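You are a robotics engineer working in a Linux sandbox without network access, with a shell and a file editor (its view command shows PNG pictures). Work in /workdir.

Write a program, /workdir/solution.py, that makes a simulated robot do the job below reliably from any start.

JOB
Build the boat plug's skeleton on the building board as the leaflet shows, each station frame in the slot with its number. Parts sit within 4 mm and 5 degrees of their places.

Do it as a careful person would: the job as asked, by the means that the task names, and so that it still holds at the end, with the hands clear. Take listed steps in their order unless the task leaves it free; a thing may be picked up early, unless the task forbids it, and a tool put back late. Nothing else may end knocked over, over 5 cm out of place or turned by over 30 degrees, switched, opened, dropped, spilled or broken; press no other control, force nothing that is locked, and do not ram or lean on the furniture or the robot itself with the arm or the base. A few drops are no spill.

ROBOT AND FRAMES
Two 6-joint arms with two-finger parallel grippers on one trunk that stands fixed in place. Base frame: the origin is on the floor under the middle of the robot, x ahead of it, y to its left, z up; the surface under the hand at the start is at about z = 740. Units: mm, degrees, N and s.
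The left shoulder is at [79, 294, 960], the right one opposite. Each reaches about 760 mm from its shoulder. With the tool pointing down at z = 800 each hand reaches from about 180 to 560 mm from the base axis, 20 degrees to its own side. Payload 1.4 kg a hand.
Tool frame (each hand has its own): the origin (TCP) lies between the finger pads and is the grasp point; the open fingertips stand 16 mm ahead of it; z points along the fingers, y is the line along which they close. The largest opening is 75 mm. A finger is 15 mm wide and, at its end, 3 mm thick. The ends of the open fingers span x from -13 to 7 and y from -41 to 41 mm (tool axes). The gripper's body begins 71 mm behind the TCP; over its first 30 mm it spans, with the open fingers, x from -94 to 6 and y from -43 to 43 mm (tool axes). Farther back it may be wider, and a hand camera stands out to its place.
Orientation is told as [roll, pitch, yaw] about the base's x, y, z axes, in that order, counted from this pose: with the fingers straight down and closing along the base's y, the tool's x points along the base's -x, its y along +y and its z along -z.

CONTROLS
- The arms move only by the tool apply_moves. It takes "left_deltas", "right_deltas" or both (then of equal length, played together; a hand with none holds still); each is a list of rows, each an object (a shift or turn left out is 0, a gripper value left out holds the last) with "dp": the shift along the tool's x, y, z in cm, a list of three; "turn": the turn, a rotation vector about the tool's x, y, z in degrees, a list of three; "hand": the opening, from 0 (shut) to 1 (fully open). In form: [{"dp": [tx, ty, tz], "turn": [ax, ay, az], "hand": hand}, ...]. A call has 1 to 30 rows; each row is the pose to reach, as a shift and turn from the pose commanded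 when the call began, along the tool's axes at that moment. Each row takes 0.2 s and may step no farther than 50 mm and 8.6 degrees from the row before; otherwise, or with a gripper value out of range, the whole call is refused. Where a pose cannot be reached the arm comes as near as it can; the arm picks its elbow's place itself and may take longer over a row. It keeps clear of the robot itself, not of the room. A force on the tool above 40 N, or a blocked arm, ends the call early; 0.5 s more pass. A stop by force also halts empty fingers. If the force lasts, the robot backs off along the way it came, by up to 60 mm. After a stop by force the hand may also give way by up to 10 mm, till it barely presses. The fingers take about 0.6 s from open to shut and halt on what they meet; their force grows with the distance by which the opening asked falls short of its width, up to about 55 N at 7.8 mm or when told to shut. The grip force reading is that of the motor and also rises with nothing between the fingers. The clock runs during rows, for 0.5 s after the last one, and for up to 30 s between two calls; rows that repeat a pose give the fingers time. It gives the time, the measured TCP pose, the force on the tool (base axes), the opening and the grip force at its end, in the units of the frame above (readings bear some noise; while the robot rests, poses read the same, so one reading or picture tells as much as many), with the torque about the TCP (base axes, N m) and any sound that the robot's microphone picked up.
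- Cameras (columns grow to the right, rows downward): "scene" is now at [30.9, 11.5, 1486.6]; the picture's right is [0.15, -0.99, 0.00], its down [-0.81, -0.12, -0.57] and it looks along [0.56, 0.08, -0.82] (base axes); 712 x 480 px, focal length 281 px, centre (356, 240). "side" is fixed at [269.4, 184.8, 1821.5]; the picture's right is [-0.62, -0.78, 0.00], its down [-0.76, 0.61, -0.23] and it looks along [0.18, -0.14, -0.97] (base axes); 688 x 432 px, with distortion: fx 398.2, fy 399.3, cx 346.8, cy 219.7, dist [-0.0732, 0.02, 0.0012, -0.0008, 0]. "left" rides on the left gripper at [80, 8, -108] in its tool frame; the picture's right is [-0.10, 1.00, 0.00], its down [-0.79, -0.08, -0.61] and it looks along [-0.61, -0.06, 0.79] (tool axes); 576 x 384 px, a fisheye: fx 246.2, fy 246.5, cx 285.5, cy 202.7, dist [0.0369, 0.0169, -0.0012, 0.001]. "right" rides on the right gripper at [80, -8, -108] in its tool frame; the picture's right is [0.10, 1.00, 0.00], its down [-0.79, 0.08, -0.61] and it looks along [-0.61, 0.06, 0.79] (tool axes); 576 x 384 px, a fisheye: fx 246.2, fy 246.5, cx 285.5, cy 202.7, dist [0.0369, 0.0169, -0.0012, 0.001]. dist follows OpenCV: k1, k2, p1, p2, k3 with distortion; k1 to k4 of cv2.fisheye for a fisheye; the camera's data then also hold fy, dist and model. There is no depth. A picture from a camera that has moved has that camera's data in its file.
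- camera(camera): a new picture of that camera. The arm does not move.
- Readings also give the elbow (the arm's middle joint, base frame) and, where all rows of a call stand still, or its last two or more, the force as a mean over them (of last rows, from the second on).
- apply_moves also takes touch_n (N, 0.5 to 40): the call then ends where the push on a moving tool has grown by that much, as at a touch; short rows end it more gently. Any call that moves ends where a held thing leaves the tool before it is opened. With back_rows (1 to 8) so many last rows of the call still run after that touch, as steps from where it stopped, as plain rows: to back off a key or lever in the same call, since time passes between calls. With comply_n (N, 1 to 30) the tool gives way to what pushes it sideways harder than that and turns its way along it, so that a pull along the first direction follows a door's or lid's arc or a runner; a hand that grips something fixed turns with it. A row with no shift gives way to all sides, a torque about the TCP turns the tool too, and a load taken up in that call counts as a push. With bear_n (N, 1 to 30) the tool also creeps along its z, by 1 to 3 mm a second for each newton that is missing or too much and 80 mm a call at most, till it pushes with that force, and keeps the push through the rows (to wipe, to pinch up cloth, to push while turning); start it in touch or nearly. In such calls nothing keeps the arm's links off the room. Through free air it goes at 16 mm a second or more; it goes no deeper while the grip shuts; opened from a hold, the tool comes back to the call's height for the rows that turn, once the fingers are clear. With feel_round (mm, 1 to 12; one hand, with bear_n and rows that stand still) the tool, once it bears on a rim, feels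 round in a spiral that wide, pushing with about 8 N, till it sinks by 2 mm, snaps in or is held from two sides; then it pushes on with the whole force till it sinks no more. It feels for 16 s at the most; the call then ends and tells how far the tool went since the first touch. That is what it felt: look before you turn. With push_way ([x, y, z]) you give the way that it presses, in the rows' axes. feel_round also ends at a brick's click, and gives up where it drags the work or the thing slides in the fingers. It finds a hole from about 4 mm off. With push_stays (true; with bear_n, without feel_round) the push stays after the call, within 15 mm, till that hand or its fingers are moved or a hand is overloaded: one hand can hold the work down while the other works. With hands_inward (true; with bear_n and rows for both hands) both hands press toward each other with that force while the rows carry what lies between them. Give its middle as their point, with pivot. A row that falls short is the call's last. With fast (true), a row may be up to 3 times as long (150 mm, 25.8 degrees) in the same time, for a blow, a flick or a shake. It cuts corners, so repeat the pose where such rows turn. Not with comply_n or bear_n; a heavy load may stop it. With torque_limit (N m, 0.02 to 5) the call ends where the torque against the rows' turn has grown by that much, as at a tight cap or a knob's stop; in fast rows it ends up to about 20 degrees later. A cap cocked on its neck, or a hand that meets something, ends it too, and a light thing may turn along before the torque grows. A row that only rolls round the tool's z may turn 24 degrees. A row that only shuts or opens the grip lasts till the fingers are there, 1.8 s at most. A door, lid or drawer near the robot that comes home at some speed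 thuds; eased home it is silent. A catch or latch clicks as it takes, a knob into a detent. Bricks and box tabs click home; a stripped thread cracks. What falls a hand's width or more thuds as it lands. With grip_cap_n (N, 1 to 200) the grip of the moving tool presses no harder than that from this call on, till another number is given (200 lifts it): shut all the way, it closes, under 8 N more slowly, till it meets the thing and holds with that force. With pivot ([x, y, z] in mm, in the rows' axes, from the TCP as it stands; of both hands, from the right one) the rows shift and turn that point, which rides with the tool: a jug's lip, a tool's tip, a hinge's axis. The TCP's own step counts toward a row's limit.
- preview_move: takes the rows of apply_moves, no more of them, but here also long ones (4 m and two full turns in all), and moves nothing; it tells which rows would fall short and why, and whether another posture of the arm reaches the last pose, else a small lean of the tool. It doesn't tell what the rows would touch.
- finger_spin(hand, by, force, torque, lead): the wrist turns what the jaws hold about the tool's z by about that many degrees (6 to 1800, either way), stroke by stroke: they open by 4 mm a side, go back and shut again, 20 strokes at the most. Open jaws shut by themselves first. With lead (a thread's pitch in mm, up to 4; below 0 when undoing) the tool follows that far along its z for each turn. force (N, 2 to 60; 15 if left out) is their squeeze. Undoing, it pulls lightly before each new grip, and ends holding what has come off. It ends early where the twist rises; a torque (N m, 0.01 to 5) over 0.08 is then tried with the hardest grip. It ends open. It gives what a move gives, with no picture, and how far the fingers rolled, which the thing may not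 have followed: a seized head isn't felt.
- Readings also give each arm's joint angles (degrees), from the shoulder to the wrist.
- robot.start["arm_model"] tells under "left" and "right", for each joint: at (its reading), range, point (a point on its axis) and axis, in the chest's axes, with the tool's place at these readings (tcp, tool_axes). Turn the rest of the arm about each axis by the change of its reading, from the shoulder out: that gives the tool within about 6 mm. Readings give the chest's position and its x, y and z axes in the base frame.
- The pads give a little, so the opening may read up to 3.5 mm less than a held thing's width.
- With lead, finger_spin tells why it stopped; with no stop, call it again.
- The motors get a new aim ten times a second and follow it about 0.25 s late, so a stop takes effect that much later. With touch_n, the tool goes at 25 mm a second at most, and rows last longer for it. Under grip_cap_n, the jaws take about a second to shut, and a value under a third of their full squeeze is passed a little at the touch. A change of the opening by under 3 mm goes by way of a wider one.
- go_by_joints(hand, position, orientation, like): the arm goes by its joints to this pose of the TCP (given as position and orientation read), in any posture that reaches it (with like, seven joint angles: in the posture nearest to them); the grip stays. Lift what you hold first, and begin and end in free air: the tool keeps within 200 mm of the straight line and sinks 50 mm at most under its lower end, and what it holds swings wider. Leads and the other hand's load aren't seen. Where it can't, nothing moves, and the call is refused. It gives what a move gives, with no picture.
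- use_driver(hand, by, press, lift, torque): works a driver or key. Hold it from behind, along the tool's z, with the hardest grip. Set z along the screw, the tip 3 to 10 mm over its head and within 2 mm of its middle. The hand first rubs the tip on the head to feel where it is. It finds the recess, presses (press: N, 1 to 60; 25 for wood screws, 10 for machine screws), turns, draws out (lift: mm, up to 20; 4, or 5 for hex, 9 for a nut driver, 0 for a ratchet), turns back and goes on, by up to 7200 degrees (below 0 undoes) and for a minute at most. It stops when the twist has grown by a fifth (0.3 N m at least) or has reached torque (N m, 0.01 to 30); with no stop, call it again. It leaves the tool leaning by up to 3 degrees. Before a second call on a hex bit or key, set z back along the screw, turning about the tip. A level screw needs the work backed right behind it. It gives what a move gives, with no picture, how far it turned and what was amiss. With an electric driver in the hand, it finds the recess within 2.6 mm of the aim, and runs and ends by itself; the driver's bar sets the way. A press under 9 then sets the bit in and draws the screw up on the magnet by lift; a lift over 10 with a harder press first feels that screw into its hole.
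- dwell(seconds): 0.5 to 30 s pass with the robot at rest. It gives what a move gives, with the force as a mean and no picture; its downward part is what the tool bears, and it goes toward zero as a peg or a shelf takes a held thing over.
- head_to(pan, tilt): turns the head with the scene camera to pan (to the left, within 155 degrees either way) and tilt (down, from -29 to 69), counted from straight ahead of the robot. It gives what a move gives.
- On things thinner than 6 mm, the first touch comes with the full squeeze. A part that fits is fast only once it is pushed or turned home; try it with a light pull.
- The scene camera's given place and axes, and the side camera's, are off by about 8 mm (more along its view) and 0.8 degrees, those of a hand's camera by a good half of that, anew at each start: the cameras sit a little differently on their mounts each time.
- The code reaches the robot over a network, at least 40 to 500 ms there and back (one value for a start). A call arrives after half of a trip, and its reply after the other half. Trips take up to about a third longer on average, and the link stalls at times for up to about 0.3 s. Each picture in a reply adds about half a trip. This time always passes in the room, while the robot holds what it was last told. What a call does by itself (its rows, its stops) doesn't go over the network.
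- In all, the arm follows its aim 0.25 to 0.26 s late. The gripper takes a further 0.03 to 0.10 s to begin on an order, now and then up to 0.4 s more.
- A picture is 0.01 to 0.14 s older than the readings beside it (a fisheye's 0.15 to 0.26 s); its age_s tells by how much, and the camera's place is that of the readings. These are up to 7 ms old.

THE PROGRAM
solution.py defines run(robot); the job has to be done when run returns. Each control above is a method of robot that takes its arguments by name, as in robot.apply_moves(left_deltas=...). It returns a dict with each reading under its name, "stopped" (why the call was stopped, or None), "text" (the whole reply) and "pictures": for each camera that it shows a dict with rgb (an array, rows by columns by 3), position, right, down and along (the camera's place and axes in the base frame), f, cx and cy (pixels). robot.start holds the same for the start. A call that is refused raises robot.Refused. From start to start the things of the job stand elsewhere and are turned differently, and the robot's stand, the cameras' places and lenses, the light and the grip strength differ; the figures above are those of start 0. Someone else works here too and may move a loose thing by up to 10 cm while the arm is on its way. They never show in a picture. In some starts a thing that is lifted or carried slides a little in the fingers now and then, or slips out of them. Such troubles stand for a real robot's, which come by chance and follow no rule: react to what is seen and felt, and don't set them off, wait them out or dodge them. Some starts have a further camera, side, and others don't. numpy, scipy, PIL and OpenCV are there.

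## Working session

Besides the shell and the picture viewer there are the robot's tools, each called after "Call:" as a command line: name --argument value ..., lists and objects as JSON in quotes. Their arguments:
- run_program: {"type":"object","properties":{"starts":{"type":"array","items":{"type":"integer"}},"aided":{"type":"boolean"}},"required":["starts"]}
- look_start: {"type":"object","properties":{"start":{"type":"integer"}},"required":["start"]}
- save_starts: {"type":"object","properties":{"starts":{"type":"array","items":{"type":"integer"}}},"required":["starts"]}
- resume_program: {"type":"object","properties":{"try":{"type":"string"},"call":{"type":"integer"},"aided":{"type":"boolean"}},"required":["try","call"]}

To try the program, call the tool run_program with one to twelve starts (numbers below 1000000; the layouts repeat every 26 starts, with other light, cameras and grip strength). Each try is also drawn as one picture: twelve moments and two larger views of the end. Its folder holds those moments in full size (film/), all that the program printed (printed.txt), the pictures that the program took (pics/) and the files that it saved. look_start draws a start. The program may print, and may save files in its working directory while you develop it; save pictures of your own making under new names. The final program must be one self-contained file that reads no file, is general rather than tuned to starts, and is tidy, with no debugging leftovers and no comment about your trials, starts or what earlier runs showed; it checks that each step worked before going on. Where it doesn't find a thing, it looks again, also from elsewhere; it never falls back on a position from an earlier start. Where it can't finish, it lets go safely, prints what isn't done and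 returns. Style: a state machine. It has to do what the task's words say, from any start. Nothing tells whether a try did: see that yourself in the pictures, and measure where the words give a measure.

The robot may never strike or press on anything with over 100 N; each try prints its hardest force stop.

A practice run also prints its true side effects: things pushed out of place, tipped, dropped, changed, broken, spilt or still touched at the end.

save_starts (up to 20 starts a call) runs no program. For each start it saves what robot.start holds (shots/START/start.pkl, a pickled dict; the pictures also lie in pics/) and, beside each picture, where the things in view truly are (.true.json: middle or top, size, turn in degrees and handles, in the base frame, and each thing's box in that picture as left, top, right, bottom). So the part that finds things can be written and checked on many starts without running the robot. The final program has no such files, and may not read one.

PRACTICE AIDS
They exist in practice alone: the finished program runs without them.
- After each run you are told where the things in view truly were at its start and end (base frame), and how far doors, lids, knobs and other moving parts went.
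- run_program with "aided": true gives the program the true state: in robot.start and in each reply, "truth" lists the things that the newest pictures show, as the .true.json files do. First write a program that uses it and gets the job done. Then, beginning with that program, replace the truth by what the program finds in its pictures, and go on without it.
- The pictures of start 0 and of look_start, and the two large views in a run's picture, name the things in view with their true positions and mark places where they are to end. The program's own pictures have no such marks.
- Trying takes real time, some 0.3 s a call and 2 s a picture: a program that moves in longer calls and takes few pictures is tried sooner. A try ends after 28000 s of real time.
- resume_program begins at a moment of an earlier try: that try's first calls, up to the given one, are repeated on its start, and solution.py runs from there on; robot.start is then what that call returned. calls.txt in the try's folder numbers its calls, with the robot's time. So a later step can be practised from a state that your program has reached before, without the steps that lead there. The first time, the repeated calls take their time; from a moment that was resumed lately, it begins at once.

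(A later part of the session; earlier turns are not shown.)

Call:
run_program --starts '[70,71,98,99,100,101,102,103,104,105,106,107]'

```text
start 70: the program ran to its end; ended at 1012 s after 453 calls; force stops 0; side effects: none; picture: runs/039_start70/film.png
truly, at the start (base frame, mm): first station frame middle [540.0, -345.0, 782.0], turned -90.0 degrees; second station frame middle [540.0, 295.0, 786.0], turned -90.0 degrees; third station frame middle [540.0, -395.0, 789.0], turned -90.0 degrees; fourth station frame middle [540.0, 395.0, 789.0], turned -90.0 degrees; fifth station frame middle [540.0, -295.0, 788.0], turned -90.0 degrees; sixth station frame middle [540.0, 345.0, 784.0], turned -90.0 degrees; stern block middle [387.0, 257.0, 773.0], turned -117.0 degrees; bow block middle [320.0, -311.0, 773.0], turned -126.0 degrees; curved stringer middle [369.0, 0.0, 747.0], turned -90.0 degrees; curved stringer middle [306.0, 11.0, 747.0], turned -94.0 degrees; keel fin middle [423.0, -421.0, 767.0], turned -104.0 degrees; rudder middle [407.0, 338.0, 761.0], turned 36.0 degrees; keel batten middle [421.0, -65.0, 760.0], turned -93.0 degrees
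truly, at the end (base frame, mm): first station frame middle [540.0, 135.0, 791.0], turned -90.0 degrees; second station frame middle [540.0, 81.0, 795.0], turned -90.0 degrees; third station frame middle [540.0, 27.0, 798.0], turned -90.0 degrees; fourth station frame middle [540.0, -27.0, 798.0], turned -90.0 degrees; fifth station frame middle [540.0, -81.0, 797.0], turned -90.0 degrees; sixth station frame middle [540.0, -135.0, 793.0], turned -90.0 degrees; stern block middle [540.0, 183.0, 791.0], turned -90.0 degrees; bow block middle [540.0, -193.0, 791.0], turned -90.0 degrees; curved stringer middle [498.0, -1.0, 806.0], turned 93.0 degrees; curved stringer middle [583.0, -1.0, 806.0], turned -93.0 degrees; keel fin middle [541.0, -5.0, 866.0], turned -90.0 degrees; rudder middle [541.0, 142.0, 846.0], turned -90.0 degrees; keel batten middle [540.0, 0.0, 831.0], turned -90.0 degrees
The skeleton is built.

start 71: the program ran to its end; ended at 1017 s after 429 calls; force stops 0; side effects: none; picture: runs/039_start71/film.png
truly, at the start (base frame, mm): first station frame middle [490.0, -295.0, 782.0], turned -90.0 degrees; second station frame middle [490.0, 345.0, 786.0], turned -90.0 degrees; third station frame middle [490.0, -345.0, 789.0], turned -90.0 degrees; fourth station frame middle [490.0, 445.0, 789.0], turned -90.0 degrees; fifth station frame middle [490.0, -245.0, 788.0], turned -90.0 degrees; sixth station frame middle [490.0, 395.0, 784.0], turned -90.0 degrees; stern block middle [353.0, 541.0, 773.0], turned 71.0 degrees; bow block middle [320.0, -203.0, 773.0], turned 5.0 degrees; curved stringer middle [319.0, 50.0, 747.0], turned -90.0 degrees; curved stringer middle [260.0, 49.0, 747.0], turned -94.0 degrees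; keel fin middle [364.0, -365.0, 767.0], turned -116.0 degrees; rudder middle [293.0, 388.0, 761.0], turned -18.0 degrees; keel batten middle [374.0, 90.0, 760.0], turned -94.0 degrees
truly, at the end (base frame, mm): first station frame middle [490.0, 186.0, 791.0], turned -90.0 degrees; second station frame middle [490.0, 131.0, 795.0], turned -90.0 degrees; third station frame middle [490.0, 77.0, 798.0], turned -90.0 degrees; fourth station frame middle [490.0, 24.0, 798.0], turned -90.0 degrees; fifth station frame middle [490.0, -31.0, 797.0], turned -90.0 degrees; sixth station frame middle [490.0, -85.0, 793.0], turned -90.0 degrees; stern block middle [490.0, 234.0, 791.0], turned -90.0 degrees; bow block middle [490.0, -143.0, 792.0], turned -90.0 degrees; curved stringer middle [448.0, 50.0, 806.0], turned 93.0 degrees; curved stringer middle [533.0, 49.0, 806.0], turned -93.0 degrees; keel fin middle [490.0, 44.0, 866.0], turned -90.0 degrees; rudder middle [491.0, 193.0, 846.0], turned -91.0 degrees; keel batten middle [490.0, 50.0, 831.0], turned -90.0 degrees
The skeleton is built.

start 98: the program ran to its end; ended at 1511 s after 670 calls; force stops 0; side effects: none; picture: runs/039_start98/film.png
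truly, at the start (base frame, mm): first station frame middle [490.0, -295.0, 782.0], turned -90.0 degrees; second station frame middle [490.0, 345.0, 786.0], turned -90.0 degrees; third station frame middle [490.0, -345.0, 789.0], turned -90.0 degrees; fourth station frame middle [490.0, 445.0, 789.0], turned -90.0 degrees; fifth station frame middle [490.0, -245.0, 788.0], turned -90.0 degrees; sixth station frame middle [490.0, 395.0, 784.0], turned -90.0 degrees; stern block middle [315.0, 367.0, 773.0], turned 113.0 degrees; bow block middle [346.0, -168.0, 773.0], turned 82.0 degrees; curved stringer middle [319.0, 50.0, 747.0], turned -90.0 degrees; curved stringer middle [254.0, 74.0, 747.0], turned -90.0 degrees; keel fin middle [285.0, -263.0, 767.0], turned -122.0 degrees; rudder middle [578.0, 537.0, 761.0], turned -115.0 degrees; keel batten middle [378.0, 82.0, 760.0], turned -94.0 degrees
truly, at the end (base frame, mm): first station frame middle [490.0, 186.0, 791.0], turned -90.0 degrees; second station frame middle [490.0, 131.0, 795.0], turned -90.0 degrees; third station frame middle [490.0, 77.0, 798.0], turned -90.0 degrees; fourth station frame middle [490.0, 23.0, 798.0], turned -90.0 degrees; fifth station frame middle [490.0, -31.0, 797.0], turned -90.0 degrees; sixth station frame middle [490.0, -85.0, 793.0], turned -90.0 degrees; stern block middle [490.0, 234.0, 792.0], turned -90.0 degrees; bow block middle [490.0, -143.0, 791.0], turned -90.0 degrees; curved stringer middle [448.0, 50.0, 806.0], turned 93.0 degrees; curved stringer middle [533.0, 49.0, 806.0], turned -93.0 degrees; keel fin middle [490.0, 45.0, 866.0], turned -91.0 degrees; rudder middle [490.0, 193.0, 846.0], turned -90.0 degrees; keel batten middle [490.0, 50.0, 831.0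], turned -90.0 degrees
Setback: the rudder has slid in the fingers.
Setback: stopped in row 13 (left hand): the held thing left the tool.
The skeleton is built.

start 99: the program ran to its end; ended at 1216 s after 594 calls; force stops 0; side effects: none; picture: runs/039_start99/film.png
truly, at the start (base frame, mm): first station frame middle [540.0, -345.0, 782.0], turned -90.0 degrees; second station frame middle [540.0, 295.0, 786.0], turned -90.0 degrees; third station frame middle [540.0, -395.0, 789.0], turned -90.0 degrees; fourth station frame middle [540.0, 395.0, 789.0], turned -90.0 degrees; fifth station frame middle [540.0, -295.0, 788.0], turned -90.0 degrees; sixth station frame middle [540.0, 345.0, 784.0], turned -90.0 degrees; stern block middle [396.0, 257.0, 773.0], turned 32.0 degrees; bow block middle [350.0, -235.0, 773.0], turned -31.0 degrees; curved stringer middle [384.0, -1.0, 747.0], turned -91.0 degrees; curved stringer middle [320.0, -8.0, 747.0], turned -91.0 degrees; keel fin middle [418.0, -380.0, 767.0], turned -108.0 degrees; rudder middle [450.0, 457.0, 761.0], turned 121.0 degrees; keel batten middle [433.0, -7.0, 760.0], turned -89.0 degrees
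truly, at the end (base frame, mm): first station frame middle [540.0, 135.0, 791.0], turned -90.0 degrees; second station frame middle [540.0, 81.0, 795.0], turned -90.0 degrees; third station frame middle [540.0, 27.0, 798.0], turned -90.0 degrees; fourth station frame middle [540.0, -27.0, 798.0], turned -90.0 degrees; fifth station frame middle [540.0, -81.0, 797.0], turned -90.0 degrees; sixth station frame middle [540.0, -135.0, 793.0], turned -90.0 degrees; stern block middle [540.0, 183.0, 791.0], turned -90.0 degrees; bow block middle [540.0, -193.0, 791.0], turned -90.0 degrees; curved stringer middle [583.0, 0.0, 806.0], turned -93.0 degrees; curved stringer middle [498.0, -1.0, 806.0], turned 93.0 degrees; keel fin middle [541.0, -5.0, 866.0], turned -90.0 degrees; rudder middle [541.0, 143.0, 846.0], turned -90.0 degrees; keel batten middle [541.0, 0.0, 831.0], turned -90.0 degrees
Setback: the keel batten does not go in.
Setback: the fingers do not get round the keel batten.
The skeleton is built.

start 100: the program ran to its end; ended at 1076 s after 513 calls; force stops 0; side effects: none; picture: runs/039_start100/film.png
truly, at the start (base frame, mm): first station frame middle [540.0, -345.0, 782.0], turned -90.0 degrees; second station frame middle [540.0, 295.0, 786.0], turned -90.0 degrees; third station frame middle [540.0, -395.0, 789.0], turned -90.0 degrees; fourth station frame middle [540.0, 395.0, 789.0], turned -90.0 degrees; fifth station frame middle [540.0, -295.0, 788.0], turned -90.0 degrees; sixth station frame middle [540.0, 345.0, 784.0], turned -90.0 degrees; stern block middle [376.0, 464.0, 773.0], turned 82.0 degrees; bow block middle [347.0, -255.0, 773.0], turned -91.0 degrees; curved stringer middle [369.0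, 0.0, 747.0], turned -90.0 degrees; curved stringer middle [311.0, 84.0, 747.0], turned -92.0 degrees; keel fin middle [432.0, -370.0, 767.0], turned -90.0 degrees; rudder middle [351.0, 344.0, 761.0], turned -66.0 degrees; keel batten middle [424.0, -63.0, 760.0], turned -93.0 degrees
truly, at the end (base frame, mm): first station frame middle [540.0, 135.0, 791.0], turned -90.0 degrees; second station frame middle [540.0, 81.0, 795.0], turned -90.0 degrees; third station frame middle [540.0, 27.0, 798.0], turned -90.0 degrees; fourth station frame middle [540.0, -27.0, 798.0], turned -90.0 degrees; fifth station frame middle [540.0, -81.0, 797.0], turned -90.0 degrees; sixth station frame middle [540.0, -135.0, 793.0], turned -90.0 degrees; stern block middle [540.0, 183.0, 791.0], turned -90.0 degrees; bow block middle [540.0, -193.0, 791.0], turned -90.0 degrees; curved stringer middle [498.0, 0.0, 806.0], turned 93.0 degrees; curved stringer middle [583.0, -1.0, 806.0], turned -93.0 degrees; keel fin middle [541.0, -3.0, 866.0], turned -90.0 degrees; rudder middle [541.0, 144.0, 846.0], turned -90.0 degrees; keel batten middle [541.0, 2.0, 831.0], turned -90.0 degrees
Setback: stopped in row 8 (right hand): the held thing left the tool.
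The skeleton is built.

start 101: the program ran to its end; ended at 1009 s after 475 calls; force stops 0; side effects: none; picture: runs/039_start101/film.png
truly, at the start (base frame, mm): first station frame middle [540.0, -395.0, 782.0], turned -90.0 degrees; second station frame middle [540.0, 245.0, 786.0], turned -90.0 degrees; third station frame middle [540.0, -445.0, 789.0], turned -90.0 degrees; fourth station frame middle [540.0, 345.0, 789.0], turned -90.0 degrees; fifth station frame middle [540.0, -345.0, 788.0], turned -90.0 degrees; sixth station frame middle [540.0, 295.0, 784.0], turned -90.0 degrees; stern block middle [315.0, 289.0, 773.0], turned 171.0 degrees; bow block middle [328.0, -482.0, 773.0], turned 6.0 degrees; curved stringer middle [376.0, -45.0, 747.0], turned -89.0 degrees; curved stringer middle [301.0, -49.0, 747.0], turned -89.0 degrees; keel fin middle [426.0, -383.0, 767.0], turned -80.0 degrees; rudder middle [329.0, 196.0, 761.0], turned 54.0 degrees; keel batten middle [427.0, -49.0, 760.0], turned -92.0 degrees
truly, at the end (base frame, mm): first station frame middle [540.0, 85.0, 791.0], turned -90.0 degrees; second station frame middle [540.0, 31.0, 795.0], turned -90.0 degrees; third station frame middle [540.0, -23.0, 798.0], turned -90.0 degrees; fourth station frame middle [540.0, -77.0, 798.0], turned -90.0 degrees; fifth station frame middle [540.0, -131.0, 797.0], turned -90.0 degrees; sixth station frame middle [540.0, -185.0, 793.0], turned -90.0 degrees; stern block middle [540.0, 133.0, 791.0], turned -90.0 degrees; bow block middle [540.0, -243.0, 791.0], turned -90.0 degrees; curved stringer middle [497.0, -52.0, 806.0], turned 93.0 degrees; curved stringer middle [583.0, -52.0, 806.0], turned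 -93.0 degrees; keel fin middle [540.0, -54.0, 866.0], turned -90.0 degrees; rudder middle [540.0, 94.0, 846.0], turned -90.0 degrees; keel batten middle [540.0, -49.0, 831.0], turned -90.0 degrees
Setback: the frame 6 has slid in the fingers.
The skeleton is built.

start 102: the program ran to its end; ended at 1039 s after 457 calls; force stops 0; side effects: none; picture: runs/039_start102/film.png
truly, at the start (base frame, mm): first station frame middle [490.0, -345.0, 782.0], turned -90.0 degrees; second station frame middle [490.0, 295.0, 786.0], turned -90.0 degrees; third station frame middle [490.0, -395.0, 789.0], turned -90.0 degrees; fourth station frame middle [490.0, 395.0, 789.0], turned -90.0 degrees; fifth station frame middle [490.0, -295.0, 788.0], turned -90.0 degrees; sixth station frame middle [490.0, 345.0, 784.0], turned -90.0 degrees; stern block middle [327.0, 295.0, 773.0], turned 165.0 degrees; bow block middle [273.0, -397.0, 773.0], turned -177.0 degrees; curved stringer middle [327.0, 8.0, 747.0], turned -92.0 degrees; curved stringer middle [266.0, -39.0, 747.0], turned -89.0 degrees; keel fin middle [331.0, -397.0, 767.0], turned -75.0 degrees; rudder middle [315.0, 204.0, 761.0], turned 11.0 degrees; keel batten middle [376.0, -273.0, 760.0], turned 90.0 degrees; leaflet middle [725.0, -103.0, 873.0], turned -100.0 degrees
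truly, at the end (base frame, mm): first station frame middle [490.0, 135.0, 791.0], turned -90.0 degrees; second station frame middle [490.0, 81.0, 795.0], turned -90.0 degrees; third station frame middle [490.0, 27.0, 798.0], turned -90.0 degrees; fourth station frame middle [490.0, -26.0, 798.0], turned -90.0 degrees; fifth station frame middle [490.0, -81.0, 797.0], turned -90.0 degrees; sixth station frame middle [490.0, -135.0, 793.0], turned -90.0 degrees; stern block middle [490.0, 183.0, 791.0], turned -90.0 degrees; bow block middle [490.0, -193.0, 791.0], turned -90.0 degrees; curved stringer middle [532.0, -2.0, 806.0], turned -93.0 degrees; curved stringer middle [447.0, -2.0, 806.0], turned 94.0 degrees; keel fin middle [490.0, -4.0, 866.0], turned -90.0 degrees; rudder middle [490.0, 144.0, 846.0], turned -89.0 degrees; keel batten middle [490.0, 1.0, 831.0], turned -90.0 degrees
The skeleton is built.

start 103: the program ran to its end; ended at 1767 s after 865 calls; force stops 0; side effects: none; picture: runs/039_start103/film.png
truly, at the start (base frame, mm): first station frame middle [540.0, -395.0, 782.0], turned -90.0 degrees; second station frame middle [540.0, 245.0, 786.0], turned -90.0 degrees; third station frame middle [540.0, -445.0, 789.0], turned -90.0 degrees; fourth station frame middle [540.0, 345.0, 789.0], turned -90.0 degrees; fifth station frame middle [540.0, -345.0, 788.0], turned -90.0 degrees; sixth station frame middle [540.0, 295.0, 784.0], turned -90.0 degrees; stern block middle [340.0, 245.0, 773.0], turned 35.0 degrees; bow block middle [393.0, -271.0, 773.0], turned -117.0 degrees; curved stringer middle [376.0, -20.0, 747.0], turned -89.0 degrees; curved stringer middle [312.0, -22.0, 747.0], turned -92.0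 degrees; keel fin middle [349.0, -441.0, 767.0], turned -103.0 degrees; rudder middle [520.0, 409.0, 761.0], turned -113.0 degrees; keel batten middle [429.0, 10.0, 760.0], turned -91.0 degrees
truly, at the end (base frame, mm): first station frame middle [540.0, 85.0, 791.0], turned -90.0 degrees; second station frame middle [540.0, 31.0, 795.0], turned -90.0 degrees; third station frame middle [540.0, -23.0, 798.0], turned -90.0 degrees; fourth station frame middle [540.0, -77.0, 798.0], turned -90.0 degrees; fifth station frame middle [540.0, -131.0, 797.0], turned -90.0 degrees; sixth station frame middle [540.0, -185.0, 793.0], turned -90.0 degrees; stern block middle [540.0, 133.0, 791.0], turned -90.0 degrees; bow block middle [540.0, -243.0, 791.0], turned -90.0 degrees; curved stringer middle [498.0, -51.0, 806.0], turned 93.0 degrees; curved stringer middle [583.0, -50.0, 806.0], turned -93.0 degrees; keel fin middle [437.0, -39.0, 755.0], turned -98.0 degrees; rudder middle [540.0, 94.0, 846.0], turned -90.0 degrees; keel batten middle [540.0, -49.0, 831.0], turned -90.0 degrees
Setback: stopped in row 10 (right hand): the held thing left the tool.
Setback: no grip reaches the fin.
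Setback: no grip reaches the fin.
Setback: no grip reaches the fin.
Setback: no grip reaches the fin.
Setback: no grip reaches the fin.
Setback: no grip reaches the fin.
Setback: no grip reaches the fin.
Setback: no grip reaches the fin.
Setback: no grip reaches the fin.
Setback: no grip reaches the fin.
Setback: no grip reaches the fin.
Setback: no grip reaches the fin.
Setback: no grip reaches the fin.
Setback: no grip reaches the fin.
Setback: no grip reaches the fin.
Setback: no grip reaches the fin.
Setback: no grip reaches the fin.
Setback: no grip reaches the fin.
Setback: no grip reaches the fin.
Setback: no grip reaches the fin.
Not in place: fin.

start 104: the program ran to its end; ended at 1431 s after 614 calls; force stops 0; side effects: none; picture: runs/039_start104/film.png
truly, at the start (base frame, mm): first station frame middle [540.0, -345.0, 782.0], turned -90.0 degrees; second station frame middle [540.0, 295.0, 786.0], turned -90.0 degrees; third station frame middle [540.0, -395.0, 789.0], turned -90.0 degrees; fourth station frame middle [540.0, 395.0, 789.0], turned -90.0 degrees; fifth station frame middle [540.0, -295.0, 788.0], turned -90.0 degrees; sixth station frame middle [540.0, 345.0, 784.0], turned -90.0 degrees; stern block middle [371.0, 304.0, 773.0], turned 173.0 degrees; bow block middle [279.0, -297.0, 773.0], turned -154.0 degrees; curved stringer middle [369.0, 0.0, 747.0], turned -90.0 degrees; curved stringer middle [305.0, -2.0, 747.0], turned -91.0 degrees; keel fin middle [366.0, -382.0, 767.0], turned -58.0 degrees; rudder middle [442.0, 438.0, 761.0], turned -173.0 degrees; keel batten middle [427.0, 29.0, 760.0], turned 93.0 degrees
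truly, at the end (base frame, mm): first station frame middle [540.0, 135.0, 791.0], turned -90.0 degrees; second station frame middle [540.0, 81.0, 795.0], turned -90.0 degrees; third station frame middle [540.0, 27.0, 798.0], turned -90.0 degrees; fourth station frame middle [540.0, -27.0, 798.0], turned -90.0 degrees; fifth station frame middle [540.0, -81.0, 797.0], turned -90.0 degrees; sixth station frame middle [540.0, -135.0, 793.0], turned -90.0 degrees; stern block middle [540.0, 183.0, 791.0], turned -90.0 degrees; bow block middle [540.0, -193.0, 791.0], turned -90.0 degrees; curved stringer middle [497.0, -2.0, 806.0], turned 93.0 degrees; curved stringer middle [582.0, 0.0, 806.0], turned -93.0 degrees; keel fin middle [539.0, -6.0, 866.0], turned -90.0 degrees; rudder middle [539.0, 142.0, 846.0], turned -90.0 degrees; keel batten middle [539.0, -1.0, 831.0], turned -90.0 degrees
Setback: the stringer has slipped out of the fingers.
Setback: the stringer is not where it was.
Setback: stopped in row 9 (left hand): the held thing left the tool.
The skeleton is built.

start 105: the program ran to its end; ended at 1176 s after 551 calls; force stops 0; side effects: none; picture: runs/039_start105/film.png
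truly, at the start (base frame, mm): first station frame middle [540.0, -345.0, 782.0], turned -90.0 degrees; second station frame middle [540.0, 295.0, 786.0], turned -90.0 degrees; third station frame middle [540.0, -395.0, 789.0], turned -90.0 degrees; fourth station frame middle [540.0, 395.0, 789.0], turned -90.0 degrees; fifth station frame middle [540.0, -295.0, 788.0], turned -90.0 degrees; sixth station frame middle [540.0, 345.0, 784.0], turned -90.0 degrees; stern block middle [322.0, 215.0, 773.0], turned 75.0 degrees; bow block middle [312.0, -419.0, 773.0], turned -26.0 degrees; curved stringer middle [369.0, 0.0, 747.0], turned -90.0 degrees; curved stringer middle [308.0, -2.0, 747.0], turned -91.0 degrees; keel fin middle [417.0, -362.0, 767.0], turned -56.0 degrees; rudder middle [762.0, 334.0, 761.0], turned 30.0 degrees; keel batten middle [424.0, 22.0, 760.0], turned -91.0 degrees
truly, at the end (base frame, mm): first station frame middle [540.0, 135.0, 791.0], turned -90.0 degrees; second station frame middle [540.0, 81.0, 795.0], turned -90.0 degrees; third station frame middle [540.0, 27.0, 798.0], turned -90.0 degrees; fourth station frame middle [540.0, -27.0, 798.0], turned -90.0 degrees; fifth station frame middle [540.0, -81.0, 797.0], turned -90.0 degrees; sixth station frame middle [540.0, -135.0, 793.0], turned -90.0 degrees; stern block middle [540.0, 183.0, 791.0], turned -90.0 degrees; bow block middle [540.0, -193.0, 791.0], turned -90.0 degrees; curved stringer middle [583.0, 0.0, 806.0], turned -93.0 degrees; curved stringer middle [498.0, -1.0, 806.0], turned 93.0 degrees; keel fin middle [540.0, -5.0, 866.0], turned -90.0 degrees; rudder middle [540.0, 143.0, 846.0], turned -90.0 degrees; keel batten middle [540.0, 0.0, 831.0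], turned -90.0 degrees
Setback: stopped in row 9 (left hand): the held thing left the tool.
The skeleton is built.

start 106: the program ran to its end; ended at 1086 s after 489 calls; force stops 0; side effects: none; picture: runs/039_start106/film.png
truly, at the start (base frame, mm): first station frame middle [490.0, -345.0, 782.0], turned -90.0 degrees; second station frame middle [490.0, 295.0, 786.0], turned -90.0 degrees; third station frame middle [490.0, -395.0, 789.0], turned -90.0 degrees; fourth station frame middle [490.0, 395.0, 789.0], turned -90.0 degrees; fifth station frame middle [490.0, -295.0, 788.0], turned -90.0 degrees; sixth station frame middle [490.0, 345.0, 784.0], turned -90.0 degrees; stern block middle [305.0, 279.0, 773.0], turned 151.0 degrees; bow block middle [301.0, -269.0, 773.0], turned -177.0 degrees; curved stringer middle [319.0, 0.0, 747.0], turned -90.0 degrees; curved stringer middle [254.0, 15.0, 747.0], turned -89.0 degrees; keel fin middle [334.0, -384.0, 767.0], turned -62.0 degrees; rudder middle [382.0, 421.0, 761.0], turned -120.0 degrees; keel batten middle [385.0, 7.0, 760.0], turned 91.0 degrees
truly, at the end (base frame, mm): first station frame middle [490.0, 135.0, 791.0], turned -90.0 degrees; second station frame middle [490.0, 81.0, 795.0], turned -90.0 degrees; third station frame middle [490.0, 27.0, 798.0], turned -90.0 degrees; fourth station frame middle [490.0, -27.0, 798.0], turned -90.0 degrees; fifth station frame middle [490.0, -81.0, 797.0], turned -90.0 degrees; sixth station frame middle [490.0, -135.0, 793.0], turned -90.0 degrees; stern block middle [490.0, 183.0, 791.0], turned -90.0 degrees; bow block middle [490.0, -193.0, 791.0], turned -90.0 degrees; curved stringer middle [532.0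, 1.0, 806.0], turned -93.0 degrees; curved stringer middle [447.0, 1.0, 806.0], turned 93.0 degrees; keel fin middle [490.0, -4.0, 866.0], turned -91.0 degrees; rudder middle [489.0, 144.0, 846.0], turned -90.0 degrees; keel batten middle [490.0, 1.0, 831.0], turned -90.0 degrees
Setback: the stringer is not where it was.
The skeleton is built.

start 107: the program ran to its end; ended at 1294 s after 589 calls; force stops 0; side effects: none; picture: runs/039_start107/film.png
truly, at the start (base frame, mm): first station frame middle [440.0, -345.0, 782.0], turned -90.0 degrees; second station frame middle [440.0, 295.0, 786.0], turned -90.0 degrees; third station frame middle [440.0, -395.0, 789.0], turned -90.0 degrees; fourth station frame middle [440.0, 395.0, 789.0], turned -90.0 degrees; fifth station frame middle [440.0, -295.0, 788.0], turned -90.0 degrees; sixth station frame middle [440.0, 345.0, 784.0], turned -90.0 degrees; stern block middle [279.0, 439.0, 773.0], turned 83.0 degrees; bow block middle [218.0, -337.0, 773.0], turned -169.0 degrees; curved stringer middle [282.0, -3.0, 747.0], turned -92.0 degrees; curved stringer middle [203.0, -24.0, 747.0], turned -89.0 degrees; keel fin middle [312.0, -415.0, 767.0], turned -70.0 degrees; rudder middle [203.0, 176.0, 761.0], turned -154.0 degrees; keel batten middle [333.0, -52.0, 760.0], turned -91.0 degrees; leaflet middle [657.0, 46.0, 873.0], turned -85.0 degrees
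truly, at the end (base frame, mm): first station frame middle [440.0, 135.0, 791.0], turned -90.0 degrees; second station frame middle [440.0, 81.0, 795.0], turned -90.0 degrees; third station frame middle [440.0, 27.0, 798.0], turned -90.0 degrees; fourth station frame middle [440.0, -27.0, 798.0], turned -90.0 degrees; fifth station frame middle [440.0, -81.0, 797.0], turned -90.0 degrees; sixth station frame middle [440.0, -135.0, 793.0], turned -90.0 degrees; stern block middle [440.0, 183.0, 791.0], turned -90.0 degrees; bow block middle [440.0, -193.0, 791.0], turned -90.0 degrees; curved stringer middle [482.0, -3.0, 806.0], turned -93.0 degrees; curved stringer middle [398.0, -1.0, 806.0], turned 93.0 degrees; keel fin middle [440.0, -6.0, 866.0], turned -90.0 degrees; rudder middle [441.0, 143.0, 846.0], turned -90.0 degrees; keel batten middle [440.0, 0.0, 831.0], turned -90.0 degrees
Setback: stopped in row 7 (left hand): the held thing left the tool.
Setback: stopped in row 8 (right hand): the held thing left the tool.
The skeleton is built.
```

```bash
cd /workdir; for s in 103; do ls runs/039_start$s/pics | grep png | tr '\n' ' ' | sed 's/\.png//g; s/_scene/S/g; s/_left/L/g; s/_right/R/g' | cut -c 650-1150; echo; done; cat src/g_plan.py
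```

```text
499R 504L 506L 508L 510L 517R 520R 523R 526R 529R 534S 537R 540R 543R 546R 549R 554S 557R 560R 563R 566R 569R 574S 577R 580R 583R 586R 589R 594S 597R 600R 603R 606R 609R 614S 617R 620R 623R 626R 629R 634S 637R 640R 643R 646R 649R 654S 657R 660R 663R 666R 669R 674S 677R 680R 683R 686R 689R 694S 697R 700R 703R 706R 709R 714S 717R 720R 723R 726R 729R 734S 737R 740R 743R 746R 749R 754S 757R 760R 763R 766R 769R 774S 777R 780R 783R 786R 789R 794S 797R 800R 803R 806R 809R 814S 817R 820R 823R 826R 829R 8

# ---------------------------------------------------------------------------
# Parts, grips and planning
# ---------------------------------------------------------------------------

X_AXIS, Y_AXIS, Z_AXIS = np.eye(3)
ALL_ROUND = range(-180, 180, 10)
PAD = np.array([0.0, 0.0, 9.0])
FULL_OPENING, MEETING_GAP, SAG = 75.0, 110.0, 22.0
DECK = (166, 436, 852)
GAPS = (2, 6, 12, 24)
GAP_COSTS = np.array([np.inf, 7, 2.5, 0.5, 0])


class Setback(Exception):
    """Something did not go as planned."""


@dataclasses.dataclass
class Grips:
    """Ways to hold a part: the tool's pose on the part before and after the fingers close."""

    entry: np.ndarray
    hold: np.ndarray
    width: np.ndarray
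    opening: np.ndarray
    cost: np.ndarray

    def __getitem__(self, index):
        return Grips(*(field[index] for field in vars(self).values()))

    @staticmethod
    def joined(some):
        return Grips(*(np.concatenate(field) for field in zip(*(vars(grips).values() for grips in some))))


def grips_at(shape, pinches, angles=ALL_ROUND, rooms=(22,)):
    """Grips round some pinches (point, closing axis, width, cost) at which only the pads meet the part.

    The fingers come open by each of `rooms` beyond the width.
    """
    found = []
    for (point, axis, width, cost), sign, room in itertools.product(pinches, (1, -1), rooms):
        ahead = -X_AXIS if axis[2] else -UP
        R = np.c_[np.cross(sign * axis, ahead), sign * axis, ahead] @ about(1, np.array(angles))
        holds, opening = pose(point - R @ PAD, R), min(width + room, FULL_OPENING)
        x, y, z = np.moveaxis(carry(inv(holds), shape.cloud(10 if len(rooms) == 1 else 3)), -1, 0)
        back, outer = (np.interp(z, FINGER[:, 0], FINGER[:, k]) for k in (1, 3))
        gaps = np.maximum.reduce([z - 16, x - 6, back - x, np.abs(y) - opening / 2 - outer])
        gaps = np.where(np.abs(y) > width / 2 + 3, gaps, np.inf).min(1)
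        palm = ((z < -50) & (x > -102) & (x < 15)) | ((z < -82) & (x > 0) & (x < 108))
        free, costs = (gaps > 1) & ~palm.any(1), cost + (22 - room) / 4 + np.maximum(5 - gaps, 0)
        found.append(Grips(holds, holds, np.full(len(holds), width), np.full(len(holds), opening), costs)[free])
    return Grips.joined(found)


def askew(grips, T, turns):
    """Grips that come at a free-standing part a little off square; it turns to the pads as they close."""
    pads = grips.hold[:, :3, :] @ np.r_[PAD, 1]
    upright = np.tile(T[2, :3], (len(pads), 1))
    level = unit(np.cross(grips.hold[:, :3, 1], upright))
    variants = []
    for axes, angle in [(upright, a) for a in turns] + [(level, a) for a in (-21, -14, -7, 7, 14, 21)]:
        R = Rotation.from_rotvec(axes * angle, degrees=True).as_matrix()
        entry = pose(pads - (R @ pads[..., None])[..., 0], R) @ grips.hold
        wider, cost = (0.7 * abs(angle), abs(angle) / 5) if axes is upright else (0, angle ** 2 / 50)
        variants.append(dataclasses.replace(grips, entry=entry, cost=grips.cost + 3 + cost,
                                            opening=np.minimum(grips.opening + wider, FULL_OPENING)))
    return Grips.joined(variants)


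class Part:
    """A part of the kit. `pose` is where it was last seen; `depth` is how far it goes into its seat.

    Its `grips` can put it into the seat; its `spare_grips` only pick it up when it has fallen over.
    """

    def __init__(self, name, shape, colour, depth, pinches, spare_pinches, angles=ALL_ROUND):
        self.name, self.shape, self.colour, self.depth = name, shape, colour, depth
        self.grips = grips_at(shape, pinches, angles)
        self.spare_grips = grips_at(shape, spare_pinches, rooms=(22, 9))
        self.foot = shape.vertices[shape.vertices[:, 2] < 0.1]
        self.slender, self.flat = shape.high[1] > 100, pinches[0][2] < 20
        self.pose, self.slotted, self.seated, self.fallen = None, False, False, False
        self.failed_entries, self.misses = [], 0

    def slide(self, distance):
        """The step by which a slender part slides along its own length."""
        bend = STRINGER_BEND * (self.shape is STRINGER)
        return np.array([-bend * distance ** 2, distance, 0, 0, 0, math.degrees(2 * bend * distance)])

    def distrust(self, grips):
        """What these grips cost for being like some that have failed."""
        near = (0.3, 0.3, 0.3, 10)
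        return sum(4 * (np.abs(grips.entry - entry) < near).all((1, 2)) for entry in self.failed_entries)


def make_frame(k):
    faces = (-3.5, 3.5)
    lobe, lobe_height = side_notch(k)[0] - KEEL_GAP / 2, FRAME_SIZES[k][1] / 2 + 28
    spare = [((0, y, z), X_AXIS, 60, 0) for y in faces for z in (6, 10)]
    spare += [((s * (KEEL_GAP + lobe) / 2, y, lobe_height), X_AXIS, lobe, 3) for s in (1, -1) for y in faces]
    spare += [((x, 0, z), Y_AXIS, 12, 2) for x, z in ((0, 12), (-38, 29), (38, 29), (-18, 58), (18, 58))]
    pinches = [((x, 0, z), Y_AXIS, 12, abs(x) / 3) for x in (0, -12, 12, -24, 24) for z in (33, 43)]
    return Part(f"frame {k + 1}", FRAMES[k], "brown", 17, pinches, spare)


def make_strips():
    """The two stringers and the keel batten."""
    stops, leans, faces = np.arange(-124, 125, 4), range(-60, 61, 5), (-3, 3)
    across = {y: unit(np.array([1, 2 * STRINGER_BEND * y, 0])) for y in stops}
    pinches = [((-STRINGER_BEND * y * y, y, z), across[y], 12, abs(y) / 20 + (z - 9)) for y in stops for z in (9, 11.5)]
    spare = [((x - STRINGER_BEND * y * y, y, 7), Z_AXIS, 14, abs(y) / 20) for y in range(-150, 151, 25) for x in faces]
    strips = [Part("stringer", STRINGER, "pine", 31, pinches, spare, leans) for _ in range(2)]
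    pinches = [((0, y, z), X_AXIS, 12, abs(y) / 20 + (z - 12) / 3)
               for y in stops for z in (12, 17) if abs(y) + 8 * z < 230]
    heights = {y: np.interp(y, *BATTEN_TOP.T) for y in (-155, -135, -110, -80, -55, -5, 34, 60, 85, 110)}
    spare = [((x, y, h / 2), Z_AXIS, h, abs(y) / 20) for y, h in heights.items() for x in faces]
    spare += [((0, y, 6), X_AXIS, 12, abs(y) / 20) for y in heights]
    return strips + [Part("keel batten", BATTEN, "mahogany", 28, pinches, spare, leans)]


def make_parts():
    faces = (-3.5, 3.5)
    bow = Part("bow block", BOW, "green", 17, [((0, -8.1, z), Y_AXIS, 50, abs(z - 36) / 4) for z in (34, 38, 43)],
               [((0, y, 9), X_AXIS, 27.6, 0) for y in (-6, 6, 11)] + [((x, 0, 9), Y_AXIS, 34, 0) for x in (-5, 5)]
               + [((0, 8, 33), Z_AXIS, 66, 4)])
    stern = Part("stern block", STERN, "green", 17,
                 [((x, 0, z), Y_AXIS, 30, abs(x) / 10) for x in (0, -20, 20) for z in (36, 44)],
                 [((0, y, 9), X_AXIS, 50, 0) for y in (-6, 6)] + [((0, y, 33), Z_AXIS, 65, 4) for y in (-4, 4)]
                 + [((x, 0, z), Y_AXIS, 30, 1) for x, z in ((0, 11), (-36, 30), (36, 30))])
    rudder = Part("rudder", RUDDER, "blue", 12, [((0, y, z), X_AXIS, 12, abs(y) / 8) for y in (3, 8) for z in (18, 26)],
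                  [((x, 11, 21), Z_AXIS, 42, 0) for x in faces] + [((x, 0, 7), Y_AXIS, 37.8, 0) for x in faces])
    fin = Part("fin", FIN, "red", 12, [((0, y, z), X_AXIS, 12, abs(y) / 8) for y in (0, -12, 12, 24) for z in (22, 32)],
               [((x, y, 27.5), Z_AXIS, 55, abs(y) / 20) for x in faces for y in (-2, 12, 26)])
    return [bow, stern, *map(make_frame, range(len(FRAMES))), *make_strips(), rudder, fin]


@dataclasses.dataclass(eq=False)
class Step:
    """A place to fill with one of some parts. It is told in the frame of the board, or of the part in `base`."""

    choice: list
    place: np.ndarray
    base: "Step" = None
    filled: Part = None


def make_steps(parts):
    """The leaflet's steps in their order."""
    bow, stern, *frames, first, second, batten, rudder, fin = parts
    notch, keel = SLOT_FLOOR + SIDE_NOTCH, Step([batten], pose((0, 0, SLOT_FLOOR + KEEL_NOTCH)))
    return [Step([bow], pose((0, BOW_POCKET, SLOT_FLOOR))), Step([stern], pose((0, STERN_POCKET, SLOT_FLOOR))),
            *(Step([frame], pose((0, y, SLOT_FLOOR))) for frame, y in zip(frames, STATIONS)),
            Step([first, second], pose((55.9, -1.3, notch), (0, 0, -2.97))),
            Step([first, second], pose((-55.9, -1.3, notch), (0, 0, 182.97))),
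            keel, Step([rudder], pose((0, np.mean(RUDDER_PINS), 14)), keel),
            Step([fin], pose((0, np.mean(FIN_PINS), 28)), keel)]


class Obstacles:
    """Height maps of what stands on the table, grown by each of the gaps."""

    def __init__(self, things):
        top = np.zeros(GRID_SIZE, np.float32)
        for shape, T in things:
            points = carry(T, shape.cloud(1.5 if shape is not LEAFLET else 4))
            np.maximum.at(top, cells(points), points[:, 2].astype(np.float32))
        self.heights = np.dstack([grown(top, gap) + gap for gap in GAPS])

    def room(self, points, floor=TABLE + 0.9):
        """For each cloud of points, how many of the gaps it keeps."""
        clear = (points[..., 2:] > self.heights[cells(points)]).all(-2).sum(-1)
        return clear * (points[..., 2].min(-1) > floor)

    def rise(self, points, deck_edge):
        """For each cloud of points, how far it has to rise to keep the widest gap; over things, even if it sags."""
        ground = np.where(points[..., 0] < deck_edge, DECK[2], TABLE) + GAPS[-1]
        return (np.maximum(ground, self.heights[cells(points)][..., -1] + SAG) + 1 - points[..., 2]).max(-1)


def body_room(points):
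    """As Obstacles.room, for the robot's own deck and the feet of its arms."""
    x, y, z = points[..., 0], np.abs(points[..., 1]), points[..., 2]
    deck = np.maximum.reduce([x - DECK[0], y - DECK[1], z - DECK[2]])
    feet = np.maximum(np.hypot(x - 60, y - 300) - 62, z - 1040)
    return np.searchsorted(GAPS, np.minimum(deck, feet).min(-1))


def lift_height(part, T, tools):
    """How far the tool rises from a grip to have its tips above the part, or the part out of its seat."""
    top = carry(T, part.shape.vertices)[:, 2].max()
    return np.maximum(top - tools[..., 2, :] @ (0, 0, 16, 1) + 16, part.depth + 14)


def hovering(part, T, tools):
    """The poses, clear of the part, from which the open fingers go straight on to these."""
    return backed(tools, np.minimum(lift_height(part, T, tools) / np.maximum(-tools[..., 2, 2], 0.1), 90))


def lean_of(T):
    """The angle between a tool's or a camera's z and straight down."""
    return np.degrees(np.arccos(np.clip(-T[..., 2, 2], -1, 1)))


def reach_costs(calibration, part, T, tools):
    """What it costs the arm to get to these tool poses; infinite where it cannot."""
    postures, margin = calibration.joints(tools)
    for clear in (shifted(tools, UP * lift_height(part, T, tools)[..., None]), hovering(part, T, tools)):
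        margin = np.minimum(margin, calibration.joints(clear)[1] + 2)
    lean, gaze = lean_of(tools), lean_of(tools @ calibration.nominal)
    cost = 0.4 * np.maximum(14 - margin, 0) + 0.02 * np.maximum(54 - postures[..., 2], 0) ** 2
    cost += 0.03 * lean + 0.3 * np.maximum(lean - 42, 0) + 0.08 * np.maximum(gaze - 52, 0)
    return np.where((margin > 3) & (lean < 82), cost, np.inf)


@dataclasses.dataclass
class Plan:
    """One move of a part: to its seat (`final`), to a spot on the table, or into the other hand's `next_grip`."""

    cost: float
    hand: str
    part: Part
    grip: Grips
    target: np.ndarray
    final: bool = False
    next_grip: Grips = None


def cheapest(plans):
    return min((plan for plan in plans if plan and np.isfinite(plan.cost)), key=lambda plan: plan.cost, default=None)


class Planner:
    """Chooses the hand and grip for a part and, where one grip will not do, a way to change grips.

    A part that is not yet `due` is only stood aside.
    """

    RELAY_COST, MEETING_COST = 14, 36

    def __init__(self, calibrations, part, goal, due, obstacles, area):
        self.calibrations, self.part, self.goal, self.due = calibrations, part, goal, due
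        self.obstacles, self.area = obstacles, area

    def costs(self, hand, T, tools, openings):
        """What it costs a hand to be at some tool poses on the part at T: for reach, and for tight room."""
        calibration = self.calibrations[hand]
        cost = reach_costs(calibration, self.part, T, tools)
        for opening in np.unique(openings[np.isfinite(cost)]):
            cloud = gripper_cloud(opening)
            chosen = np.flatnonzero(np.isfinite(cost) & (openings == opening))
            for some in np.array_split(chosen, 1 + len(chosen) // 200):
                ends = np.array([tools[some], hovering(self.part, T, tools[some])])
                as_read = forward(calibration.side, calibration.joints(ends)[0])
                cost[some] += GAP_COSTS[self.obstacles.room(carry(tools[some], cloud))]
                cost[some] += GAP_COSTS[body_room(carry(as_read, cloud)).min(0)] / 2
        return cost

    def leaving(self, hand, grips, T):
        return self.costs(hand, T, T @ grips.hold, np.minimum(grips.width + 12, grips.opening))

    def taking(self, hand, grips, T):
        return grips.cost + self.part.distrust(grips) + self.costs(hand, T, T @ grips.entry, grips.opening)

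    def plan(self):
        """The cheapest plan from where the part lies, or None."""
        part, best = self.part, None
        grips, choices = part.grips, [part.grips]
        if not part.slotted and (part.flat or not part.fallen):
            turns = () if part.shape is BOW else (-40, -20, 20, 40)
            choices.append(askew(grips[::3 if part.slender else 1], part.pose, turns))
        choices.append(dataclasses.replace(grips, opening=grips.width + 8, cost=grips.cost + 4))
        for grips in choices + [part.spare_grips] * part.fallen:
            if best is None or best.cost > 2.5 * self.RELAY_COST:
                takings = {hand: (grips, self.taking(hand, grips, part.pose)) for hand in SIDES}
                best = cheapest([best, self.onward(takings, grips is not part.spare_grips)])
        return best

    def onward(self, takings, to_seat, passing=True):
        """The cheapest plan that starts with one of these grips, given for each hand with their costs."""
        takings = {hand: (grips[np.isfinite(cost)], cost[np.isfinite(cost)])
                   for hand, (grips, cost) in takings.items() if np.isfinite(cost).any()}
        best = cheapest(self.seatings(takings)) if to_seat and self.due else None
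        for least, plans in [(self.RELAY_COST + 4, self.relays)] + [(self.MEETING_COST + 8, self.meetings)] * passing:
            if takings and (best is None or best.cost > least):
                best = cheapest([best, *plans(takings)])
        return best

    def seatings(self, takings):
        for hand, (grips, cost) in takings.items():
            cost = cost + self.leaving(hand, grips, self.goal)
            yield Plan(cost.min(), hand, self.part, grips[cost.argmin()], self.goal, True)

    def spots(self, attitude):
        """Poses of the part on free table, turned about the vertical from an attitude, with the cost of tight room."""
        (x0, y0), (x1, y1) = self.area
        shape = self.part.shape
        axes = np.arange(x0, x1, 10), np.arange(y0, y1, 20), np.arange(0, 360, 15)
        grid = np.stack(np.meshgrid(*axes), -1).reshape(-1, 3)
        poses = pose(np.c_[grid[:, :2], np.full(len(grid), TABLE)], about(2, grid[:, 2])) @ attitude
        corners = carry(poses, list(itertools.product(*zip(shape.low, shape.high))))[..., :2]
        poses = poses[((corners > (x0, y0)) & (corners < (x1, y1))).all((1, 2))]
        poses = np.random.default_rng(0).permutation(poses)[:5000]
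        room = np.concatenate([self.obstacles.room(carry(some, shape.cloud(10)), 0)
                               for some in np.array_split(poses, 20)])
        return poses[room > 1], 1.5 * GAP_COSTS[room[room > 1]]

    @staticmethod
    def shortlist(grips, cost, count=18):
        """The cheapest grips, mixed from those that face one way and the other."""
        closing, pointing = grips.hold[:, :3, 1], grips.hold[:, :3, 2]
        facing = np.round(closing * 0.8) @ (1, 3, 9) + 27 * np.round(pointing * 1.3) @ (1, 5, 25)
        order = np.argsort(cost)
        rank = np.array([np.sum(facing[order[:n]] == facing[k]) for n, k in enumerate(order[:600])])
        chosen = order[:600][np.argsort(cost[order[:600]] + 0.8 * rank)[:count]]
        chosen = chosen[np.isfinite(cost[chosen])]
        return grips[chosen], cost[chosen]

    def relays(self, takings):
        part, (spots, spot_cost) = self.part, self.spots(pose(turn=UP * yaw_of(self.goal)))
        firsts = {hand: self.shortlist(*taking) for hand, taking in takings.items()}
        seconds = {hand: self.shortlist(part.grips, part.grips.cost + self.leaving(hand, part.grips, self.goal))
                   for hand in SIDES}
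        seconds = {hand: choice for hand, choice in seconds.items() if len(choice[1])}
        if not seconds or not len(spots):
            return []
        rough = spot_cost + sum(
            np.min([(cost + reach_costs(self.calibrations[hand], part, spots[0], spots[:, None] @ grips.hold)).min(1)
                    for hand, (grips, cost) in choices.items()], 0) for choices in (firsts, seconds))
        plans = []
        for n in np.argsort(rough)[:60]:
            if not np.isfinite(rough[n]) or (plans and rough[n] + self.RELAY_COST > min(p.cost for p in plans)):
                break
            rest = min((cost - grips.cost + self.taking(hand, grips, spots[n])).min()
                       for hand, (grips, cost) in seconds.items())
            for hand, (grips, cost) in firsts.items():
                cost = cost + self.leaving(hand, grips, spots[n]) + rest + spot_cost[n] + self.RELAY_COST
                plans.append(Plan(cost.min(), hand, part, grips[cost.argmin()], spots[n]))
        return plans

    def layings(self, hand, grip):
        """Plans that lay a load down on free table as it is held; the flatter it lies, the cheaper."""
        shape = self.part.shape
        for lean in range(-50, 51, 10):
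            attitude = tool_pose(np.zeros(3), (0, lean, 0)) @ inv(grip.hold)
            middle, low = carry(attitude, shape.middle), carry(attitude, shape.vertices)[:, 2].min()
            spots, cost = (field[:500] for field in self.spots(shifted(attitude, -np.r_[middle[:2], low])))
            if len(spots):
                cost = cost + middle[2] - low + np.maximum(self.area[0, 0] + 80 - spots[:, 0, 3], 0) / 10
                cost += self.costs(hand, spots[0], spots @ grip.hold, np.full(len(cost), grip.opening))
                yield Plan(cost.min(), hand, self.part, grip, spots[cost.argmin()])

    def meetings(self, takings):
        """Plans that pass the part to the other hand in the air."""
        part = self.part
        standing = np.where(lean_of(part.grips.hold) < 45, self.RELAY_COST + 6, np.inf)
        for hand, taking in takings.items():
            seconds = part.grips[::7 if part.slender else 1]
            rest = part.grips.cost + np.minimum(self.leaving(OTHER_HAND[hand], part.grips, self.goal), standing)
            rest = rest[::7 if part.slender else 1] + part.distrust(seconds)
            seconds, rest = seconds[np.isfinite(rest)], rest[np.isfinite(rest)]
            clouds = carry(seconds.hold, gripper_cloud(seconds.opening[0]))
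            firsts, costs = self.shortlist(*taking, 10)
            for n, cost in enumerate(costs):
                grip = firsts[n]
                held = cKDTree(carry(grip.hold, gripper_cloud(round(grip.width + 5))))
                apart = held.query(clouds, distance_upper_bound=30)[0].min(1)
                wrists = np.linalg.norm((backed(seconds.hold, 170) - backed(grip.hold, 170))[:, :3, 3], axis=1)
                close = 2 * GAP_COSTS[np.searchsorted(GAPS, apart - 4) * (wrists > 200)]
                yield self.meeting(hand, grip, *self.shortlist(seconds, cost + rest + close + self.MEETING_COST))

    def meeting(self, hand, grip, seconds, costs):
        """The best place for one hand to hold the part out, and the other to take it by one of `seconds`."""
        giver, taker = self.calibrations[hand], self.calibrations[OTHER_HAND[hand]]
        draws = np.random.default_rng(0).uniform((270, -90, 890, -85, -60, -170), (420, 90, 990, 30, 50, 60), (1500, 6))
        tools = tool_pose(draws[:, :3], draws[:, 3:] * (giver.side, 1, giver.side))
        poses, others = tools @ inv(grip.hold), (tools @ inv(grip.hold))[:, None] @ seconds.hold

        def strain(calibration, T):
            margin = np.minimum(calibration.joints(T)[1], calibration.joints(backed(T, MEETING_GAP))[1] + 5)
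            return np.where(margin > 8, 0.3 * np.maximum(25 - margin, 0) + (lean_of(T) / 40) ** 2, np.inf)

        def way_in(calibration, T):
            return np.linspace(park_posture(calibration.side), calibration.joints(backed(T, MEETING_GAP))[0], 10)

        total = costs + strain(giver, tools)[:, None] + strain(taker, others)
        for n, k in zip(*np.unravel_index(np.argsort(total, axis=None)[:60], total.shape)):
            if not np.isfinite(total[n, k]):
                break
            points = np.r_[carry(poses[n], self.part.shape.cloud(10)), carry(tools[n], gripper_cloud(FULL_OPENING)),
                           carry(others[n, k], gripper_cloud(FULL_OPENING))]
            sides = ((giver, tools[n]), (taker, others[n, k]))
            gap = min(arms_gap(a.side, way_in(a, A), b.joints(B)[0]).min() for (a, A), (b, B) in (sides, sides[::-1]))
            if gap > 0 and min(self.obstacles.room(points), body_room(points)) == len(GAPS):
                return Plan(total[n, k], hand, self.part, grip, poses[n], next_grip=seconds[k])
        return None
```

```bash
cd /workdir; python3 - <<'E'
import cv2,numpy as np
ims=[]
for n in ['517_right','520_right','523_right','526_right']:
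    im=cv2.imread(f'runs/039_start103/pics/{n}.png')[::-1,::-1]
    im=cv2.resize(np.ascontiguousarray(im[90:330,110:470]),(720,480),interpolation=cv2.INTER_CUBIC)
    cv2.putText(im,n,(4,16),0,0.55,(0,255,255),2); ims.append(im)
cv2.imwrite('v/a.png',np.vstack([np.hstack(ims[:2]),np.hstack(ims[2:])]))
E
grep -n -B1 -A14 "^FIN\b\|^BOARD\b\|^RACK\b\|^FINGER\b" src/c_parts.py | head -90
```

```text
78-
79:BOARD = board_shape()
80:RACK = Shape([box((-54.9, 54.9), (-74.8, 74.8), (0, 8.4), "pit"),
81-              box((-41.7, 41.7), (-70.5, 70.5), (8.4, RACK_TOP), "pit")])
82-FULL_RACK = Shape([box((-55, 55), (-75, 75), (0, 12), "pit"),
83-                   plate([(70, 25), (70, 55), (40, 82), (-40, 82), (-70, 55), (-70, 25)], 1, 112, "brown")])
84-RACK_SLOTS = [pose((0, y, RACK_FLOOR)) for y in (-RACK_PITCH, 0, RACK_PITCH)]
85-LEAFLET = Shape([plate([(0, 0), (134, 265), (137, 264), (3, 0)], 1, 420, "paper")])
86-FRAMES = [frame_shape(k) for k in range(6)]
87-STERN = block_shape(((-15.1, 57.1, 67), (15.1, 49.9, 62)), (25, 15))
88-BOW = block_shape(((17, 36.9, 67.2), (0.3, 30.1, 64.4), (-16.5, 21.1, 58.6), (-33.2, 9.9, 49.6)), (13.8, 17))
89-STRINGER, BATTEN = stringer_shape(), batten_shape()
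90:FIN, RUDDER = blade_shape(35.9, -11.9, 55, "red"), blade_shape(18.9, -2.7, 42, "blue")
91-
92-
```

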